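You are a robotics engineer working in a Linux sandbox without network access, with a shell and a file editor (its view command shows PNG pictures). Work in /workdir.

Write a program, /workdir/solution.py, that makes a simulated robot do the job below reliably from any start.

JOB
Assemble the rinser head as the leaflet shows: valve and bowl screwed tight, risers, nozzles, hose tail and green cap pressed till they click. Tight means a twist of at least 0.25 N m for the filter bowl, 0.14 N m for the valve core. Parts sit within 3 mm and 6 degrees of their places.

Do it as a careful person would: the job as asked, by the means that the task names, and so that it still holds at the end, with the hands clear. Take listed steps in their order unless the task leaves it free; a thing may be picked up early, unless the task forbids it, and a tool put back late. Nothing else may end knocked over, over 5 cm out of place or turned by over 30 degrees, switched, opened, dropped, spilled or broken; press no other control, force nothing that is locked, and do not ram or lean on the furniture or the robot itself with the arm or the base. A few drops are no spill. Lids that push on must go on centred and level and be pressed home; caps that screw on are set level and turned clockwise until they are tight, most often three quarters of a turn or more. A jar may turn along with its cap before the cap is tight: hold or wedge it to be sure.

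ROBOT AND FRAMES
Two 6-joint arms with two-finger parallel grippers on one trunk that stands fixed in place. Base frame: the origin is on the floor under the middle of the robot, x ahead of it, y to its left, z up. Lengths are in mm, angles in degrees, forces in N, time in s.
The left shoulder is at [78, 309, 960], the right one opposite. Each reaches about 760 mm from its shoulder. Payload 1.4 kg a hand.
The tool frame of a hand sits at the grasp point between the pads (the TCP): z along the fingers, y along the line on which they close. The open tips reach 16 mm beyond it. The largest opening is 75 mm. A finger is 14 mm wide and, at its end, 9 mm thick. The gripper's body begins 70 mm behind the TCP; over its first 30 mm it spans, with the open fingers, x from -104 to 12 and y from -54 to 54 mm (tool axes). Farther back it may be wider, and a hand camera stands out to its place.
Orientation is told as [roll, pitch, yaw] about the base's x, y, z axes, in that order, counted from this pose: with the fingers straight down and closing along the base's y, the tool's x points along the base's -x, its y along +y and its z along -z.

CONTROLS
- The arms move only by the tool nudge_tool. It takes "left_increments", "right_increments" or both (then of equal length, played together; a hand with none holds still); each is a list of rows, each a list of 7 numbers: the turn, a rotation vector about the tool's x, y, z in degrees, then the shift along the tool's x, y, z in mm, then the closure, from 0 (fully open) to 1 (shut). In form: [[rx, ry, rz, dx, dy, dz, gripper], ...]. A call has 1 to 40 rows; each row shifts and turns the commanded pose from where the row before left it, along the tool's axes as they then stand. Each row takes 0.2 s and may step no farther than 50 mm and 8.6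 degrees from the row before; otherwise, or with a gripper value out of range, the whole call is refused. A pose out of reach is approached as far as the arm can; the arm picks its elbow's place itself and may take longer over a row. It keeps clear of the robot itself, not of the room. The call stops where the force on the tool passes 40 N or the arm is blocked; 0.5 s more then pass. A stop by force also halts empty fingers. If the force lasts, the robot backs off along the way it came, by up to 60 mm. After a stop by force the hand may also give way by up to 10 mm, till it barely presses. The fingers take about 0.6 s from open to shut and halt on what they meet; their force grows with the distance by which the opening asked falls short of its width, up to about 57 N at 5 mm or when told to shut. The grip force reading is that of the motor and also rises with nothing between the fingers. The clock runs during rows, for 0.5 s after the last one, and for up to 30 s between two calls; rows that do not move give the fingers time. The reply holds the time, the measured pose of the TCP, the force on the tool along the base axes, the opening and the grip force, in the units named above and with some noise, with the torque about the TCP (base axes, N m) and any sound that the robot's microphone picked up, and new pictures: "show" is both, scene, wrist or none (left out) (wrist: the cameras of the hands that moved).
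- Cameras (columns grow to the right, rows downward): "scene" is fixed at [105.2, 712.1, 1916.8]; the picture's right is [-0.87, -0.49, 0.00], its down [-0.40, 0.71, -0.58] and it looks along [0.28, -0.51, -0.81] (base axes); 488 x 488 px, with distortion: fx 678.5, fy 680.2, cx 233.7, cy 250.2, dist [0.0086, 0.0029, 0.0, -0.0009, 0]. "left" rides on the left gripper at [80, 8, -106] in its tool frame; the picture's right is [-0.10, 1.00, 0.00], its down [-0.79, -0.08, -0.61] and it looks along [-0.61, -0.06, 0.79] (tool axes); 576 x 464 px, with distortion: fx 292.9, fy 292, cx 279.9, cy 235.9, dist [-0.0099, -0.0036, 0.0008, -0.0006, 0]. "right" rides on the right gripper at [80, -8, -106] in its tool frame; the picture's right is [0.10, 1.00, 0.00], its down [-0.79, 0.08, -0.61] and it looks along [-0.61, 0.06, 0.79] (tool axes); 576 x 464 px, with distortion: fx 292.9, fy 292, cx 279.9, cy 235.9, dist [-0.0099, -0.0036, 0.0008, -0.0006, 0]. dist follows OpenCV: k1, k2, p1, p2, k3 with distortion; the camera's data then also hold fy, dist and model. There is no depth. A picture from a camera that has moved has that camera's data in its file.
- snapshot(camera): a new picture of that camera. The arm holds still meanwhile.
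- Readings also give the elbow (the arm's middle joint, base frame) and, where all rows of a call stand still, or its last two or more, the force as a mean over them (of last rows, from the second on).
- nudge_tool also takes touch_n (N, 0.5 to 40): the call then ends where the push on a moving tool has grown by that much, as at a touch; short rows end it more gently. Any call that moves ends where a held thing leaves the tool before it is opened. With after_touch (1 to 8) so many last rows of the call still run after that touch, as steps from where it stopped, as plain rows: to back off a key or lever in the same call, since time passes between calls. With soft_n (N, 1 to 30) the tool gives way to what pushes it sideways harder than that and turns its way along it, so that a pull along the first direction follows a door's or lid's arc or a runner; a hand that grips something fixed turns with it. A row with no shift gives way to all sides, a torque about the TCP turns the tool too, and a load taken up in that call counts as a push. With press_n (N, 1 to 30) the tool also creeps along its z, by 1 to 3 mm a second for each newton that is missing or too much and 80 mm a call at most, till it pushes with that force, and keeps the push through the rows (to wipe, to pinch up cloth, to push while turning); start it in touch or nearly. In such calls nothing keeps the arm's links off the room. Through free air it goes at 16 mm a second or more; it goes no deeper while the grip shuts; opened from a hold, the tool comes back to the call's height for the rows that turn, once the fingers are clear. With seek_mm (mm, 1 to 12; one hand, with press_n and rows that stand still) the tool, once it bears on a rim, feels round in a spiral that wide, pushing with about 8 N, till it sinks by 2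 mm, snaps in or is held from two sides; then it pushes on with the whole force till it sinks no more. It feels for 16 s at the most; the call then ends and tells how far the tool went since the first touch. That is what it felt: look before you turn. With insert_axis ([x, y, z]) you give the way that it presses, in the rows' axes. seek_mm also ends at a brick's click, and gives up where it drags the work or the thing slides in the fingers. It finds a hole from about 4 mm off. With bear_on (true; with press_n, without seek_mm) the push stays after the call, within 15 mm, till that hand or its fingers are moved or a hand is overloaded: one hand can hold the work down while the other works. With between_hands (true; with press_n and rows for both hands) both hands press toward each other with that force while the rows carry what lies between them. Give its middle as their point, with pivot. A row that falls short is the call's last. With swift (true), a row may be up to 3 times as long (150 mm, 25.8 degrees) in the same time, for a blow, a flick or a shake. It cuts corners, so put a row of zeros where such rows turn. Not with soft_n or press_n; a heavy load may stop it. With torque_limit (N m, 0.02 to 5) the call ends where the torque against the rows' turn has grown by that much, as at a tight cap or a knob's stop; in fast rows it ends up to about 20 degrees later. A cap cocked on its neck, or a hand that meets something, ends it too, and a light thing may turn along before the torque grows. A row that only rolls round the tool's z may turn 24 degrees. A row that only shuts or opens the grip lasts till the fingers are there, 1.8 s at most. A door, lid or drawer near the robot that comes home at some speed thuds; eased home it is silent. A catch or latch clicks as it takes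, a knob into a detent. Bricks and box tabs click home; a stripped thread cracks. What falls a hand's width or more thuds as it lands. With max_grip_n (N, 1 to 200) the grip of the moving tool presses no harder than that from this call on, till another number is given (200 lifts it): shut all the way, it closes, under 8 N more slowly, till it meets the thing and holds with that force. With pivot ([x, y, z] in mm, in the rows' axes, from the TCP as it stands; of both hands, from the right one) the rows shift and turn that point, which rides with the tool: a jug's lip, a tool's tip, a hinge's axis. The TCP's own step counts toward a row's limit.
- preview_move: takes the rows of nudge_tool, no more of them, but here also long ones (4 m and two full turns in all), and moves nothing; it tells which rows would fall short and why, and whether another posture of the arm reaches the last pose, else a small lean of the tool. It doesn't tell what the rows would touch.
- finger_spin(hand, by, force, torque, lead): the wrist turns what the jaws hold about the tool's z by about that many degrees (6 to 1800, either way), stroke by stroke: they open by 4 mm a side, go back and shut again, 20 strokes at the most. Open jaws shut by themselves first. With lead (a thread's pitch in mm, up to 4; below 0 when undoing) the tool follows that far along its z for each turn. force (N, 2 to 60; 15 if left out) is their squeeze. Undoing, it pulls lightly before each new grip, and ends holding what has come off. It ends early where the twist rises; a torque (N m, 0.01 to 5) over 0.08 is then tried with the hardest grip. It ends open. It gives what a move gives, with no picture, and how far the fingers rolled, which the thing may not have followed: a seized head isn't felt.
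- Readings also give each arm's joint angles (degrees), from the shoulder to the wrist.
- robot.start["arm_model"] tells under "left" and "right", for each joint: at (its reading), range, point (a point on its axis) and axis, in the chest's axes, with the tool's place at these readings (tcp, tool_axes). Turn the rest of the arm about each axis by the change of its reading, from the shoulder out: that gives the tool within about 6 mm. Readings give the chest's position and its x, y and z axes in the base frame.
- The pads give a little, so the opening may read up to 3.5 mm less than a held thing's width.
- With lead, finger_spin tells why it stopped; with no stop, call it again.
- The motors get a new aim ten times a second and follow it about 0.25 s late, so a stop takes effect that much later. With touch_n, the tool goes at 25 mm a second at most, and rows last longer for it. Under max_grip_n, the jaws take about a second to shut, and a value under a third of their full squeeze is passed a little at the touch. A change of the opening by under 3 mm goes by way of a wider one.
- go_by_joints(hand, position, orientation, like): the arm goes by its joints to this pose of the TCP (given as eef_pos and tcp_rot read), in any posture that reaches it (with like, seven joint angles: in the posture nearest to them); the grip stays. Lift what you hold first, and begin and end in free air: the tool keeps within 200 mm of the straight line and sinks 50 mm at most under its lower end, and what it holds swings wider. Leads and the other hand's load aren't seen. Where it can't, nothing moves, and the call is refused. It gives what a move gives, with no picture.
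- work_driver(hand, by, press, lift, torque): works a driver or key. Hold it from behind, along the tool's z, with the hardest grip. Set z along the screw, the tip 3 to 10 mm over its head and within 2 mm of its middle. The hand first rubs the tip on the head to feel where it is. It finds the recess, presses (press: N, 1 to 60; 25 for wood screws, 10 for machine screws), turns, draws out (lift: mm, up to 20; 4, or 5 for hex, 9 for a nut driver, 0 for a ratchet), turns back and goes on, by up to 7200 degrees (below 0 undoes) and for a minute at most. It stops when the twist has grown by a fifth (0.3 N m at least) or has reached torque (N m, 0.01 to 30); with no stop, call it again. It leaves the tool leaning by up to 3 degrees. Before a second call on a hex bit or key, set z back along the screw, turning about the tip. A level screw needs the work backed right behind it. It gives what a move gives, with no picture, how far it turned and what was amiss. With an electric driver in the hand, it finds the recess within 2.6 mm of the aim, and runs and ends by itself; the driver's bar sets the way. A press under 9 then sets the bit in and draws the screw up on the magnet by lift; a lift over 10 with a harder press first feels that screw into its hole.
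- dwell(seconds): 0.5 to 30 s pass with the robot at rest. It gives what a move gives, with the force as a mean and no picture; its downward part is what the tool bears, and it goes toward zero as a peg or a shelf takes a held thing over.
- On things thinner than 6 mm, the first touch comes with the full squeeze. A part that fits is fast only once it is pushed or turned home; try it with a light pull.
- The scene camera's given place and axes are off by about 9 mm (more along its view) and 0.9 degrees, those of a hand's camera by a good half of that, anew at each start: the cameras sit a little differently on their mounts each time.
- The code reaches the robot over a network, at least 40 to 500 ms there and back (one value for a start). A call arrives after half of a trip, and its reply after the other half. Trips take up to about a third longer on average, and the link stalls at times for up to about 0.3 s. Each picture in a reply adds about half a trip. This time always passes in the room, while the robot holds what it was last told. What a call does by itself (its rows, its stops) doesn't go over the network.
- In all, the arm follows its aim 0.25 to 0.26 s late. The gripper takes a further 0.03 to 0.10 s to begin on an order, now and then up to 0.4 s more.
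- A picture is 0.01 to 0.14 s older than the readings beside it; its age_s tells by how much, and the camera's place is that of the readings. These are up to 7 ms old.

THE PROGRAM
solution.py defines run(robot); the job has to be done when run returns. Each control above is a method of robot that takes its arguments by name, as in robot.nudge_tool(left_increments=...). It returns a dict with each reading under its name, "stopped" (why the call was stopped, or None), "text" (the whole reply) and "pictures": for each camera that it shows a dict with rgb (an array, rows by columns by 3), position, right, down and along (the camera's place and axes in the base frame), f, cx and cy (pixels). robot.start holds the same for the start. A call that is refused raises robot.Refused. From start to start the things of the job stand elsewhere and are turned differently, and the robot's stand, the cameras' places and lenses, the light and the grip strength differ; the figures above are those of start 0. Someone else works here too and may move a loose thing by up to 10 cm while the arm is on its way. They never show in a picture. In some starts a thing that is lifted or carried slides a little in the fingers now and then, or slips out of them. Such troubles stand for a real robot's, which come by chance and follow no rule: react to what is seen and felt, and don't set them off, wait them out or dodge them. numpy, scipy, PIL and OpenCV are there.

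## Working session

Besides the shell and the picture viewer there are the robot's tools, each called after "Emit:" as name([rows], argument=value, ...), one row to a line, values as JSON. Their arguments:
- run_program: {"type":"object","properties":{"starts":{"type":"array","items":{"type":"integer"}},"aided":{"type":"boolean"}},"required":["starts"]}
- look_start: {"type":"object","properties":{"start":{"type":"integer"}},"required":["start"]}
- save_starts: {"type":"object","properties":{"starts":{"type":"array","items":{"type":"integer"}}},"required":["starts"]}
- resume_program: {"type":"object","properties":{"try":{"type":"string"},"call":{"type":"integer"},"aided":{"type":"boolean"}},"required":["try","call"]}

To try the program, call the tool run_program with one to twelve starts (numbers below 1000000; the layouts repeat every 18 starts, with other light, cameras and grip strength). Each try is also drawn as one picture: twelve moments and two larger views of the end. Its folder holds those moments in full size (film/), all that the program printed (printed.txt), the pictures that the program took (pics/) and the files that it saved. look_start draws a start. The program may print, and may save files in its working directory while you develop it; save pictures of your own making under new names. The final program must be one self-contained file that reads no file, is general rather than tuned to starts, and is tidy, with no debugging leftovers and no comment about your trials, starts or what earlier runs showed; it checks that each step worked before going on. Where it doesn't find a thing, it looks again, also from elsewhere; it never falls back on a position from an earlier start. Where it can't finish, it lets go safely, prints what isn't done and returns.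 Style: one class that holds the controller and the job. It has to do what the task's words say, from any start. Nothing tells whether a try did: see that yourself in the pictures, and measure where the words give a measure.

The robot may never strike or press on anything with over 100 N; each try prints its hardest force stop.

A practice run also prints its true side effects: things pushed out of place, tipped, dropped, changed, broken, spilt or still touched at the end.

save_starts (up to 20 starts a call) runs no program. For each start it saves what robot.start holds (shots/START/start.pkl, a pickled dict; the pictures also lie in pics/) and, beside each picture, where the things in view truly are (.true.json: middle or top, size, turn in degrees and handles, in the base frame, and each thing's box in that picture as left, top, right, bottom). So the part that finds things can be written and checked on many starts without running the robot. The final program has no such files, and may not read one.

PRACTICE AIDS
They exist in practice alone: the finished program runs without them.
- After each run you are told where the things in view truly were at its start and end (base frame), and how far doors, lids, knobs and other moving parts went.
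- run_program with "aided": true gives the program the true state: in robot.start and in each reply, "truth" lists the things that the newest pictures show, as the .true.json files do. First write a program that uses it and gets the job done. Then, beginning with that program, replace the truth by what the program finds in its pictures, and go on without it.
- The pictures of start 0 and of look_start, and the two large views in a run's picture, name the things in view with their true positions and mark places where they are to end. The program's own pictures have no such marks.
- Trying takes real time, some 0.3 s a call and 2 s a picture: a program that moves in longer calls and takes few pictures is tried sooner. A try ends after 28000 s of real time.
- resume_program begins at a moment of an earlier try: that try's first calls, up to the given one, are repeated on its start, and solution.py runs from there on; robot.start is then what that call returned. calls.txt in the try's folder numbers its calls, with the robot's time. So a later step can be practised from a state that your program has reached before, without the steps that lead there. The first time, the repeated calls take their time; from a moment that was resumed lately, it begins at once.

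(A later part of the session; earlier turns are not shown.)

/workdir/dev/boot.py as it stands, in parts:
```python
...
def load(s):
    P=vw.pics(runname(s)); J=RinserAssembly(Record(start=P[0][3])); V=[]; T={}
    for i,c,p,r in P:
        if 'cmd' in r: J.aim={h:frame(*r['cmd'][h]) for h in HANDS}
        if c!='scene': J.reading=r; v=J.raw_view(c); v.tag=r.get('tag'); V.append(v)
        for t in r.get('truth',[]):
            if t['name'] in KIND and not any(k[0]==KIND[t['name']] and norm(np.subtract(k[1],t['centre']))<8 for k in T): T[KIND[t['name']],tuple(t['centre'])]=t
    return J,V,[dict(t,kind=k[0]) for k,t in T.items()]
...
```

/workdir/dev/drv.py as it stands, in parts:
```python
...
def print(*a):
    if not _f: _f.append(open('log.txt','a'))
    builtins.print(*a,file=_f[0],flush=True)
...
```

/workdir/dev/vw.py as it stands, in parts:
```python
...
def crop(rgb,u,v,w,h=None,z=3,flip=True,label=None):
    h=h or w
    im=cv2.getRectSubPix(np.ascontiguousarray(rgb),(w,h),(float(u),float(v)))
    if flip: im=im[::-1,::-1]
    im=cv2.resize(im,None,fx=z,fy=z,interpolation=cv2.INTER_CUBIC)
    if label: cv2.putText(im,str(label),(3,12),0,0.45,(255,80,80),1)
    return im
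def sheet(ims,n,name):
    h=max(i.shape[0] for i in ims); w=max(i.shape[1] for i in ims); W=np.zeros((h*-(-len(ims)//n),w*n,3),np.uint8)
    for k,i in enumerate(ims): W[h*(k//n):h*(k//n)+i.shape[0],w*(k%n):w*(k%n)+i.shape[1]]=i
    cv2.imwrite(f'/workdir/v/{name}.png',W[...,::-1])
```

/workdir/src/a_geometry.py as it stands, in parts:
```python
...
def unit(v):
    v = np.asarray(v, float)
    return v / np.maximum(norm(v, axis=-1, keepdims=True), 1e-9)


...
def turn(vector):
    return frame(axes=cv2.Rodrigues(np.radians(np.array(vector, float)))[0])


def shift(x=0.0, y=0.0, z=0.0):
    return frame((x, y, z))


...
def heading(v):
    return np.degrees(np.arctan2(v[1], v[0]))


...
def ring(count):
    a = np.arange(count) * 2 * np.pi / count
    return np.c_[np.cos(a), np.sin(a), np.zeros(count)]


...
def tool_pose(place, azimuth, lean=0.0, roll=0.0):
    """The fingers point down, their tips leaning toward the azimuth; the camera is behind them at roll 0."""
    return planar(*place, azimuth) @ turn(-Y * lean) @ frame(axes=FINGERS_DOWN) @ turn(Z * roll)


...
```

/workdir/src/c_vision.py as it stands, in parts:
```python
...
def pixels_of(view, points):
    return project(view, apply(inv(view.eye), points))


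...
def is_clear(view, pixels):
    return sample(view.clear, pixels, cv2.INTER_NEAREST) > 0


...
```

View /workdir/start0/pics/000_scene.png

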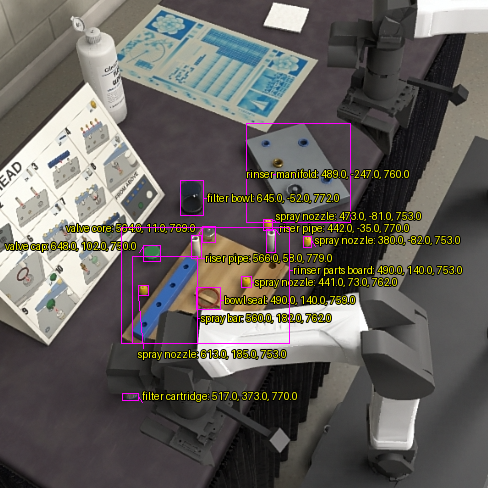

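```bash
cd /workdir; cat dev/drv.py dev/vw.py dev/shapefit.py dev/fnd.py dev/cal.py; cat solution.py; ls v | head -100; ls runs
```

```text
import pickle, time
from kin import *
import builtins
_f=[]
def print(*a):
    if not _f: _f.append(open('log.txt','a'))
    builtins.print(*a,file=_f[0],flush=True)
np.set_printoptions(precision=1,suppress=True,linewidth=200)
CAM={'left':np.array([80,8,-106.]),'right':np.array([80,-8,-106.])}
def tool(az,tilt,roll=0):
    "fingers leaning by tilt toward azimuth az; roll about the fingers"
    return Rz(az)@Ry(-tilt)@R0@Rz(roll)
def pack(r):
    import cv2
    r=dict(r)
    if r.get('pictures'): r['pictures']={c:{**p,'rgb':cv2.imencode('.png',p['rgb'])[1]} for c,p in r['pictures'].items()}
    return r
class Drv:
    def __init__(s,robot):
        s.r=robot; st=s.last=robot.start
        s.arm={h:Arm(h,st) for h in('left','right')}
        s.cmd={h:[np.array(st[h+'_eef_pos']),rot(st[h+'_tcp_rot'])] for h in s.arm}
        s.g={h:(1 if st[h+'_finger_force']>3 else max(0,1-st[h+'_finger_gap']/75)) for h in s.arm}; s.log=[]
    def pose(s,h): return np.array(s.last[h+'_eef_pos']),rot(s.last[h+'_tcp_rot'])
    def rec(s,r,tag=''):
        s.last=r; r['tag']=tag; r['cmd']={h:[a.copy() for a in c] for h,c in s.cmd.items()}; s.log.append(pack(r)); return r
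    def rows(s,h,path,g):
        p0,Ra=s.cmd[h]; rows=[]
        for p,R in path:
            rows.append([float(x) for x in [*logr(Ra.T@R),*(Ra.T@(p-p0)),g]]); p0,Ra=p,R
        return rows
    def path(s,h,p,R,step=30,astep=6,joint=False):
        p0,Ra=s.cmd[h]; p=np.array(p,float); v=logr(Ra.T@R)
        if joint:
            a=s.arm[h]; q0=a.ik(p0,Ra); q1=a.ik(p,R); n=1
            while 1:
                P=[a.fk(q0+(q1-q0)*i/n) for i in range(n+1)]
                if all(np.linalg.norm(b[0]-c[0])<step and np.linalg.norm(logr(b[1].T@c[1]))<astep for b,c in zip(P,P[1:])): return P[1:]
                n+=1
        n=int(max(np.ceil(np.linalg.norm(p-p0)/step),np.ceil(np.linalg.norm(v)/astep),1))
        return [(p0+(p-p0)*i/n,Ra@rv(v*i/n)) for i in range(1,n+1)]
    def go(s,h,p,R=None,g=None,step=35,astep=7,joint=False,hold=1,tag='',quiet=False,**kw):
        if R is None: R=s.cmd[h][1]
        if g is not None: s.g[h]=g
        m=s.arm[h].margin(p,R)
        if m<0: print('UNREACHABLE',h,p,rpy(R),s.arm[h].ik(p,R)); return None
        P=s.path(h,p,R,step,astep,joint); P+=[P[-1]]*hold
        while P:
            Q,P=P[:40],P[40:]
            k=dict(kw)
            if P: k.pop('show',None)
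            r=s.r.nudge_tool(**{h+'_increments':s.rows(h,Q,s.g[h])},**k); s.cmd[h]=[np.array(Q[-1][0]),Q[-1][1]]
            s.rec(r,tag)
            if r['stopped']: break
        if not quiet: s.say(h,tag)
        if r['stopped']: s.cmd[h]=list(s.pose(h))
        return r
    def say(s,h,tag=''):
        r=s.last; p,R=s.pose(h); c=s.cmd[h]
        std=('eef_pos','tcp_rot','ft_force','mean force','wrist_torque','finger_gap','finger_force','joint angles','elbow','joints allow','chest ','time_s')
        ex=[l for l in r['text'].split('\n') if not any(k in l[:25] for k in std)]
        print(f"[{len(s.log)}] {r['time_s']} {tag} {h[0]} p={p} e={p-c[0]} er={logr(R@c[1].T)} F={r[h+'_ft_force']} T={r[h+'_wrist_torque']} gap={r[h+'_finger_gap']} gf={r[h+'_finger_force']}",r['stopped'] or '',*ex)
    def save(s): pickle.dump([s.r.start]+s.log,open('log.pkl','wb'))
    def truth(s,name=None):
        for r in s.log[::-1]+[s.r.start]:
            if 'truth' in r: return [t for t in r['truth'] if name is None or t['name']==name]
import pickle, cv2, numpy as np, json
from kin import *
def proj(pic,P):
    P=np.atleast_2d(np.asarray(P,float))-pic['position']; M=np.array([pic['right'],pic['down'],pic['along']])
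    q=P@M.T; x,y=q[:,0]/q[:,2],q[:,1]/q[:,2]; k1,k2,p1,p2,k3=pic['dist']; r2=x*x+y*y; s=1+k1*r2+k2*r2*r2+k3*r2**3
    return np.c_[pic['f']*(x*s+2*p1*x*y+p2*(r2+2*x*x))+pic['cx'],pic['fy']*(y*s+p1*(r2+2*y*y)+2*p2*x*y)+pic['cy']]
def pics(run):
    L=pickle.load(open(f'/workdir/runs/{run}/log.pkl','rb')); out=[]
    for i,r in enumerate(L):
        for c,p in (r.get('pictures') or {}).items(): 
            if p['rgb'].ndim<3: p['rgb']=cv2.imdecode(p['rgb'],1)
            out.append((i,c,p,r))
    return out
def crop(rgb,u,v,w,h=None,z=3,flip=True,label=None):
    h=h or w
    im=cv2.getRectSubPix(np.ascontiguousarray(rgb),(w,h),(float(u),float(v)))
    if flip: im=im[::-1,::-1]
    im=cv2.resize(im,None,fx=z,fy=z,interpolation=cv2.INTER_CUBIC)
    if label: cv2.putText(im,str(label),(3,12),0,0.45,(255,80,80),1)
    return im
def sheet(ims,n,name):
    h=max(i.shape[0] for i in ims); w=max(i.shape[1] for i in ims); W=np.zeros((h*-(-len(ims)//n),w*n,3),np.uint8)
    for k,i in enumerate(ims): W[h*(k//n):h*(k//n)+i.shape[0],w*(k%n):w*(k%n)+i.shape[1]]=i
    cv2.imwrite(f'/workdir/v/{name}.png',W[...,::-1])
def all_edges(shape,eye):
    runs=[(p,t) for s in shape for p,t in edges_of(s,eye)]
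    return np.concatenate([r[0] for r in runs]),np.concatenate([r[1] for r in runs])
def refine_shape(make,P,items,fixed=(),iters=4,reach=1.5,dof=range(6),sig=1.0):
    "items: [views, pose]; pose free per item"
    keys=[k for k in P if k not in fixed]; n=len(keys); P={k:v+1e-3*np.pi for k,v in P.items()}; dof=list(dof)
    for it in range(iters):
        H=np.eye(n)/sig**2; g=np.zeros(n); keep=[]; E=[]
        base=make(**P); alts=[make(**{**P,k:P[k]+1e-3}) for k in keys]
        for item in items:
            views,pose=item; Js=[];rs=[];ws=[]
            for v in views:
                at=inv(v.eye)@pose; eye=inv(at)[:3,3]; pts,tan=all_edges(base,eye); px,nn=normals_of(v,at,pts,tan)
                ok=~hidden_by(base,pts,eye)&is_clear(v,px)
                if ok.sum()<8: continue
                off,w=contrast_edges(v,px[ok],nn[ok],reach); J=[]
                for a in alts:
                    q=all_edges(a,eye)[0]; J.append(((project(v,apply(at,q[ok]))-px[ok])*nn[ok]).sum(1)/1e-3 if len(q)==len(pts) else 0*off)
                for e in np.eye(6)[dof]: J.append(((project(v,apply(at@twist(e*1e-3),pts[ok]))-px[ok])*nn[ok]).sum(1)/1e-3)
                Js.append(np.array(J).T); rs.append(-off); ws.append(w/(1+(off/(reach/3))**2)); E+=list(np.abs(off[w>.5]))
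            if not Js: continue
            J=np.vstack(Js); r=np.concatenate(rs); w=np.concatenate(ws); A=J.T@(J*w[:,None]); b=J.T@(w*r); D=inv(A[n:,n:]+np.eye(len(dof))*.05)
            H+=A[:n,:n]-A[:n,n:]@D@A[n:,:n]; g+=b[:n]-A[:n,n:]@D@b[n:]; keep.append((item,D,A[n:,:n],b[n:]))
        d=-np.linalg.solve(H,g)*1.3
        for k,x in zip(keys,d): P[k]+=x
        for item,D,B,b in keep: x=np.zeros(6); x[dof]=-D@(b+B@d); item[1]=item[1]@twist(x)
    print('n',len(keep),'med',np.median(E).round(2),' '.join(f'{k}={P[k]:.2f}' for k in P),flush=True)
    return P
exec(open('/workdir/dev/boot.py').read())
def cache(s):
    J,V,T=pickle.load(open(f'/workdir/cache/{s}.pkl','rb'))
    for v in V:
        e=v.eye; J.develop(v); v.eye=e; v.bench=over_bench(v)
    return J,V,T
def tcentre(p):
    P=apply(p.pose,CORNERS[p.kind]); return (P.min(0)+P.max(0))/2
def report(J,T):
    out=''; sc=[]; err=[]
    for t in T:
        if t['kind'] in LANDMARKS: continue
        c=[p for p in J.parts if p.kind==t['kind'] and norm(middle_of(p)-t['centre'])<12]
        if not c: out+=f" MISS {t['kind']} {t['centre']} {t['tilt']};"; continue
        p=c[0]; p.ok=1; e=middle_of(p)-t['centre']; tilt=angle_between(p.pose[:3,2],Z); d=abs(tilt-t['tilt']); sc.append((round(float(p.score),2),p.kind)); err.append(norm(e))
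        if p.kind in('riser','cartridge'): d=min(d,abs(180-tilt-t['tilt']))
        if norm(e)>3.5 or d>4: out+=f" {p.kind} e={e.round(1)} tilt {tilt:.0f}/{t['tilt']} sc {p.score:.2f};"
    for p in J.parts:
        if not hasattr(p,'ok'): out+=f" FALSE {p.kind} {middle_of(p).round()} {p.score:.2f};"
    return f"med {np.median(err):.1f} low {sorted(sc)[:2]}"+out
def one(s):
    J,V,T=cache(s); t=time.time(); S=[v for v in V if v.tag=='survey']; extra=[]
    for k,n in PARTS.items():
        f=J.search(k,S,n+1); J.parts+=f[:n]; extra+=[(k,middle_of(p).round().tolist(),round(float(p.score),2)) for p in f[n:]]
    print(s,f'{time.time()-t:.0f}s',report(J,T),extra or '',flush=True)
if __name__=='__main__': pmap(one,[int(a) for a in sys.argv[1:]] or range(18))
exec(open('/workdir/dev/boot.py').read())
def one(s):
    J,V,T=load(s); t=time.time(); S=[v for v in V if v.tag=='survey']
    for h in HANDS: J.know_camera([v for v in S if v.hand==h])
    for v in S: J.develop(v)
    J.calibrate(S); out=f'{s} {time.time()-t:.0f}s '+' '.join(h[0]+k[0]+str(sum(a.view.hand==h and a.kind==k for a in J.sightings)) for h in HANDS for k in LANDMARKS)
    for k in LANDMARKS:
        tr=[t for t in T if t['kind']==k][0]
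        if k in J.landmarks: p=J.landmarks[k].pose; out+=f" {k[0]} {(p[:2,3]-tr['centre'][:2]).round(1)} {(heading(p[:,0])-tr['yaw']+180)%360-180:.1f}"
    E=np.array([untwist(inv(J.eye_of(a.view))@J.landmarks[a.kind].pose@inv(a.pose)) for a in J.sightings])
    out+=f" res {np.sqrt((E**2).mean(0)).round(1)}"
    print(out,flush=True)
    for v in V:
        if v.tag!='survey': J.develop(v)
    for v in V: v.colours=None
    J.robot=None; J.reading=None
    pickle.dump((J,V,T),open(f'/workdir/cache/{s}.pkl','wb'))
if __name__=='__main__': pmap(one,[int(a) for a in sys.argv[1:]] or range(18))
import sys; sys.path.insert(0,'/workdir/dev')
from drv import *
SURVEY=[((330,430,1000),0,0),((500,440,990),10,22),((440,430,960),-80,-10),((430,230,960),-75,-5),((500,170,990),-20,25),((340,150,1000),-15,0),((430,150,960),65,0)]
def run(robot):
    d=Drv(robot); T=robot.start['truth']; rng=np.random.default_rng(int(robot.start['left_eef_pos'][0]*10))
    park=lambda h,**k:d.go(h,[270,470 if h=='left' else -470,1000],tool(0,0),g=0,joint=True,step=48,astep=8.4,**k)
    park('right')
    for h,sg in(('left',1),('right',-1)):
        a=d.arm[h]
        for p,az,t in SURVEY: d.go(h,np.array(p)*[1,sg,1],tool(az*sg,t),joint=True,show='wrist',tag='survey',step=48,astep=8.4)
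        things=sorted([t for t in T if (t['centre'][1]>60)==(h=='left') and 'board' not in t['name']],key=lambda t:-abs(t['centre'][1]))
        for t in things:
            c=np.array(t['centre']); az0=np.degrees(np.arctan2(c[1]-a.b[1],c[0]-a.b[0]))
            for k in range(2):
                for n in range(300):
                    R=tool(az0+rng.uniform(-90,90),rng.uniform(-10,10+n/3) if k else rng.uniform(0,15+n/3))
                    p=c-R@(CAM[h]+unit([rng.uniform(-.55,-.25),rng.uniform(-.1,.1),1])*rng.uniform(*((220,280) if k else (170,240))))
                    if a.margin(p,R)>3 and p[2]>833 and (p+R@CAM[h])[2]>850 and p[0]<700 and (p+R@[-104,0,-100])[0]<690+((p+R@[-104,0,-100])[2]-740)*.5: break
                else: continue
                d.go(h,p,R,g=rng.choice([0,.45]),joint=True,show='wrist',tag=t['name'],step=48,astep=8.4)
        d.go(h,d.cmd[h][0]+[-40,0,50],joint=True)
        park(h,show='scene',tag='scene')
    d.save()
a.png
all0.png
all1.png
b.png
c.png
s0.png
002_start0
003_start0
003_start10
003_start2
004_start10
005_start11
005_start3
005_start6
006_start0
006_start1
006_start2
006_start3
006_start4
006_start5
006_start6
006_start7
006_start8
007_start10
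007_start11
007_start12
007_start13
007_start14
007_start15
007_start16
007_start17
007_start9
```

```bash
cd /workdir; export OMP_NUM_THREADS=1 OPENBLAS_NUM_THREADS=1; python - <<'E'
import pickle,json
L=pickle.load(open('runs/007_start10/log.pkl','rb'))
print(L[3]['text'][:2500])
print([k for k in L[3]])
for t in L[0]['truth'][:4]: print(t)
E
head -5 runs/007_start10/calls.txt; ls runs/007_start10; cat src/a_palette.py | head -5
```

```text
time_s: 4.0
left_eef_pos: [493.5, 443.5, 991.6]
left_tcp_rot: [0.4, -21.2, 10.0]
left_ft_force: [-0.1, 1.1, 0.5]
left_wrist_torque: [-0.02, 0.06, -0.02]
left_finger_gap: 75.1
left_finger_force: 0.0
left_joint angles: [-18.5, 33.1, 0.0, 59.2, 66.7, 87.4, -8.0]
left_elbow: [215.1, 350.6, 1179.7]
right_eef_pos: [268.5, -468.3, 1000.6]
right_tcp_rot: [-0.5, 0.0, -0.2]
right_ft_force: [-1.2, 1.0, -0.2]
right_wrist_torque: [-0.03, 0.03, 0.01]
right_finger_gap: 75.0
right_finger_force: 0.2
right_joint angles: [-33.5, 6.7, 0.0, 92.8, 80.2, 90.4, -33.3]
right_elbow: [104.7, -331.8, 1224.1]
left joints allow a turn about the tool's z of: [110.0, -130.0]
chest position: [0.1, -0.0, 960.1]
chest axes: [[1.0, 0.0, 0.0], [0.0, 1.0, 0.0], [0.0, 0.0, 1.0]]
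['stopped', 'text', 'time_s', 'left_eef_pos', 'left_tcp_rot', 'left_ft_force', 'left_wrist_torque', 'left_finger_gap', 'left_finger_force', 'left_joint angles', 'left_elbow', 'right_eef_pos', 'right_tcp_rot', 'right_ft_force', 'right_wrist_torque', 'right_finger_gap', 'right_finger_force', 'right_joint angles', 'right_elbow', "left joints allow a turn about the tool's z of", 'chest position', 'chest axes', 'truth', 'pictures', 'tag', 'cmd']
{'name': 'rinser manifold', 'centre': [522.0, -254.0, 760.0], 'size': [240.0, 150.0, 40.0], 'yaw': 55.0, 'tilt': 0, 'foot_top_z': [740.0, 780.0]}
{'name': 'bowl seal', 'centre': [490.0, 90.0, 759.0], 'size': [48.0, 48.0, 4.0], 'yaw': -90.0, 'tilt': 0, 'foot_top_z': [757.0, 761.0]}
{'name': 'filter cartridge', 'centre': [468.0, 290.0, 755.0], 'size': [30.0, 30.0, 60.0], 'yaw': -177.0, 'tilt': 90, 'foot_top_z': [734.0, 776.0]}
{'name': 'spray bar', 'centre': [588.0, 252.0, 761.0], 'size': [196.0, 26.0, 26.0], 'yaw': -93.0, 'tilt': 5, 'foot_top_z': [740.0, 782.0]}
1 1.0 s nudge_tool
2 2.2 s nudge_tool
3 4.0 s nudge_tool
4 7.3 s nudge_tool
5 9.2 s nudge_tool
calls.txt
film
film.png
log.pkl
log.txt
pics
printed.txt
solution.py
# Colours as bell curves over (log red/green, log blue/green, log brightness), each relative to the table cloth:
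# name, weight, middle, and the upper triangle of the matrix that scales the curve to unit width.
PALETTE = [
    ("cloth", 0.22, (-0.027, -0.153, 0.152), (17.0, 12.1, 1.5, 5.5, 0.7, 1.3)),
    ("cloth", 7.78, (0.002, 0.000, 0.001), (63.9, -16.9, 1.2, 57.1, 0.7, 8.1)),
```

```bash
cd /workdir; export OMP_NUM_THREADS=1 OPENBLAS_NUM_THREADS=1; python - <<'E'
exec(open('/workdir/dev/boot.py').read())
for s in range(18):
    J,V,T=pickle.load(open(f'cache/{s}.pkl','rb'))
    print(s,' '.join(f"{t['kind'][:3]}({t['centre'][0]:.0f},{t['centre'][1]:.0f}"+(f",y{t['yaw']:.0f}" if t['kind'] in('manifold',) else '')+(f",T{t['tilt']:.0f}" if t['tilt']>2 else '')+")" for t in sorted(T,key=lambda t:t['kind']) if t['kind'] not in('seal',)))
E
```

```text
0 bar(560,182) boa(490,140) bow(645,-52) cap(648,102) car(517,373) cor(564,11) man(489,-247,y141) noz(441,73) noz(613,185) noz(473,-81) noz(380,-82) ris(566,58) ris(442,-35) tai(454,352)
1 bar(547,400,T5) boa(490,240) bow(551,14) cap(451,69) car(592,138) cor(624,46) man(510,-194,y88) noz(482,405) noz(642,99) noz(486,196) noz(361,199,T90) ris(450,336) ris(629,217) tai(381,-108)
2 bar(644,337) boa(490,240) bow(641,103) cap(512,69) car(571,313) cor(541,482,T71) man(503,-102,y-174) noz(447,208) noz(370,113) noz(462,28) noz(383,70) ris(370,197) ris(455,430,T90) tai(586,39)
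3 bar(664,156) boa(490,90) bow(564,49) cap(439,-152) car(587,-228) cor(399,-79) man(432,-364,y-101) noz(415,305) noz(475,-78) noz(407,263) noz(533,172) ris(496,288) ris(626,-30) tai(607,-83)
4 bar(560,132) boa(490,90) bow(579,-20) cap(507,-25) car(469,-84) cor(609,-178) man(496,-275,y-92) noz(522,221) noz(605,81) noz(444,-10) noz(473,265) ris(372,-41) ris(471,301) tai(380,-210)
5 bar(560,182) boa(490,140) bow(622,7,T12) cap(399,313) car(500,384) cor(453,195) man(530,-190,y-13) noz(580,308) noz(455,316,T90) noz(458,-6) noz(518,320) ris(649,154) ris(526,-40) tai(613,-60)
6 bar(571,105) boa(490,140) bow(542,340) cap(494,47) car(628,244) cor(395,-179) man(507,-227,y91) noz(394,-29) noz(480,3) noz(612,-49) noz(495,185,T90) ris(441,4) ris(652,59) tai(623,130)
7 bar(557,171) boa(464,51) bow(425,-146,T91) cap(562,9) car(644,-63) cor(390,-138) man(549,-292,y-95) noz(370,234) noz(552,-57) noz(649,-16) noz(462,114) ris(475,231,T90) ris(622,-137) tai(415,-254)
8 bar(522,211) boa(490,40) bow(470,-58) cap(377,-183) car(371,228) cor(633,-72) man(548,-301,y-173) noz(523,-28) noz(374,6) noz(556,143) noz(486,146) ris(623,152) ris(633,-21) tai(373,-242)
9 bar(562,271) boa(490,240) bow(571,95) cap(466,159) car(638,120) cor(382,70) man(535,-195,y119) noz(453,261) noz(645,329) noz(490,422) noz(419,409) ris(355,379,T90) ris(651,253) tai(593,9)
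10 bar(588,252,T5) boa(490,90) bow(643,-87,T91) cap(537,249) car(468,290,T90) cor(418,-75) man(522,-254,y55) noz(494,181) noz(638,-28,T180) noz(629,12) noz(615,113) ris(632,240) ris(523,326) tai(446,175)
11 bar(560,232) boa(490,190) bow(628,-87) cap(467,51) car(597,-5) cor(630,254) man(424,-115,y94) noz(399,356) noz(392,23,T123) noz(441,180) noz(543,-91) ris(520,279) ris(629,121) tai(504,396)
12 bar(631,72) boa(477,195) bow(556,182) cap(463,133) car(480,17) cor(448,322) man(546,-124,y-180) noz(525,127) noz(364,51) noz(505,277) noz(458,244,T123) ris(540,9) ris(508,398) tai(534,397,T90)
13 bar(560,232) boa(490,190) bow(643,200) cap(430,-12) car(643,-63) cor(613,78) man(474,-157,y-11) noz(535,109) noz(473,303) noz(554,367) noz(610,301) ris(599,1) ris(495,-7) tai(480,396)
14 bar(507,313) boa(490,90) bow(409,-115) cap(610,109) car(547,-117) cor(562,8) man(554,-306,y-126) noz(444,62) noz(655,-45,T90) noz(448,187) noz(605,165) ris(377,322) ris(524,203) tai(373,56)
15 bar(638,1) boa(467,212) bow(505,19,T91) cap(427,78) car(570,348) cor(542,189) man(478,-149,y85) noz(448,292) noz(613,237,T123) noz(343,371,T90) noz(445,183,T123) ris(515,294) ris(624,219) tai(541,252)
16 bar(585,93) boa(513,56) bow(683,124) cap(671,28) car(524,-134) cor(621,-134) man(516,-320,y-94) noz(572,-75) noz(481,-53) noz(491,253) noz(645,-214) ris(435,281) ris(504,293) tai(530,183)
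17 bar(549,279) boa(490,190) bow(632,273) cap(528,11) car(448,394,T90) cor(557,100) man(523,-156,y-150) noz(484,408) noz(371,81) noz(457,239) noz(409,28) ris(445,108) ris(623,23) tai(374,157)
```

```bash
cd /workdir; cat > src/c_grasps.py <<'E'
# ---------------------------------------------------------------- the hand's shape, and the ways to hold a part

FULL_GAP = 75.0
PARK = {hand: tool_pose((270, -470 * SIDE[hand], 1000), 0) for hand in HANDS}


def box_points(low, high, step):
    """Points over the faces of a box."""
    spans = [np.linspace(a, b, int(np.ceil((b - a) / step)) + 1) for a, b in zip(low, high)]
    points = np.stack(np.meshgrid(*spans), -1).reshape(-1, 3)
    return points[((points == low) | (points == high)).any(1)]


def hand_points(gap):
    """Points on the hand in the tool's frame, each with the room that it needs."""
    rows = []
    for z in (16, 9, 1, -8, -18, -30, -43, -57):
        back, thick = np.interp(-z, [-16, 0, 33, 70], [-6, -16, -46, -78]), np.interp(-z, [-16, 14, 52], [6, 10, 22])
        rows += [(x, side * (gap / 2 + y), z, np.interp(-z, [-16, 0, 30], [0, 1, 4]))
                 for x in np.linspace(back, 7, int((7 - back) / 11) + 2) for y in (0, thick) for side in (1, -1)]
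    body = np.vstack([box_points((-104, -56, -100), (12, 56, -70), 15), box_points((66, -20, -124), (94, 20, -92), 16),
                      box_points((12, -12, -150), (70, 12, -110), 24), box_points((-90, -46, -215), (2, 46, -125), 46)])
    return np.vstack([rows, np.c_[body, np.full(len(body), 6.0)]])


# Where a part is pinched: height on its axis, width there, and how much less good than the best place that is.
PINCHES = {"riser": ((46, 16, 0), (32, 16, 1)), "nozzle": ((13, 18, 0),), "cartridge": ((45, 30, 0), (30, 30, 1)),
           "bowl": ((46, 46, 0), (32, 46, 1)), "core": ((23, 25, 0),), "cap": ((14, 34, 0),),
           "tail": ((19, 20, 0), (35, 11, 1)), "seal": ((2, 48, 0),)}


def grasps_of(kind):
    """The ways to hold a part: the tool's pose in the part's frame, the width, a cost, and if it can be fitted so."""
    grasps = []

    def add(pose, width, cost, fits, depths):
        for depth in depths:
            grasps.append(Record(pose=pose @ shift(z=-depth), width=width, cost=cost + 0.08 * depth, fits=fits))

    if kind == "bar":
        for along, lean, tip in itertools.product(range(-75, 76, 25), range(-30, 51, 10), (0, -12, 12, -24, 24)):
            pose = shift(along, 0, 15) @ turn(X * tip) @ tool_pose((0, 0, 0), 0, lean)
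            add(pose, 26 + abs(tip) / 4, abs(along) / 30 + (lean / 35) ** 2 + abs(tip) / 5, tip == along == 0, (3, 8))
        return grasps
    for (height, width, cost), lean in itertools.product(PINCHES[kind], np.arange(-180, 180, 7.5)):
        steep = min(abs(lean), 180 - abs(lean)) if kind == "seal" else 0
        add(tool_pose((0, 0, height), 0, lean), width, cost + (steep / 20) ** 2, True, (12,) if kind == "seal" else (3, 7, 11))
    if kind not in ("seal", "cap"):
        add(shift(z=HEIGHT[kind] / 2) @ turn(X * 90), HEIGHT[kind], 3, False, (3, 7, 11))
    return grasps


GRASPS = {kind: grasps_of(kind) for kind in PARTS}


def spins_of(kind, pose):
    """The part's pose, turned about its own axis in every way that looks the same."""
    if kind == "bar":
        return np.array([pose, pose @ turn(Z * 180)])
    level = np.degrees(np.arctan2(pose[2, 1], pose[2, 0])) if abs(pose[2, 2]) < 0.99 else -heading(pose[:, 0])
    return np.array([pose @ turn(Z * (level + spin)) for spin in range(0, 360, 10)])
E
git -C /workdir status 2>/dev/null | head -2; export OMP_NUM_THREADS=1 OPENBLAS_NUM_THREADS=1; python - <<'E'
exec(open('/workdir/dev/boot.py').read())
print(hand_points(30).shape,{k:len(g) for k,g in GRASPS.items()})
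ims=[]
for s,kinds in((0,('core','tail','nozzle','cap')),(3,('core','tail','nozzle','bar')),(4,('core','tail','bowl','riser')),(14,('core','tail','bowl','cartridge')),(12,('tail','nozzle','cap','seal')),(2,('core','riser','cap','bar'))):
    J,V,T=pickle.load(open(f'cache/{s}.pkl','rb'))
    for k in kinds:
        t=sorted([t for t in T if t['kind']==k],key=lambda t:-t['tilt'])[0]; c=np.array(t['centre'])
        vs=[v for v in V if is_clear(v,pixels_of(v,c+25*ring(6))).all()]
        v=min(vs,key=lambda v:norm(v.eye[:3,3]-c)*(1.2+0.8*unit(v.eye[:3,3]-c)[2]))
        w=int(min(SIZE[k],45)*2.4*293/norm(v.eye[:3,3]-c)); u=pixels_of(v,c)
        im=vw.crop(np.clip(v.rgb*1.4,0,255).astype(np.uint8),*u,w,z=230/w,label=f'{s} {k}'); ims.append(im[:228,:228])
vw.sheet(ims,6,'a')
E
```

```text
(438, 4) {'bar': 630, 'seal': 48, 'cap': 144, 'nozzle': 147, 'cartridge': 291, 'riser': 291, 'bowl': 291, 'tail': 291, 'core': 147}
```

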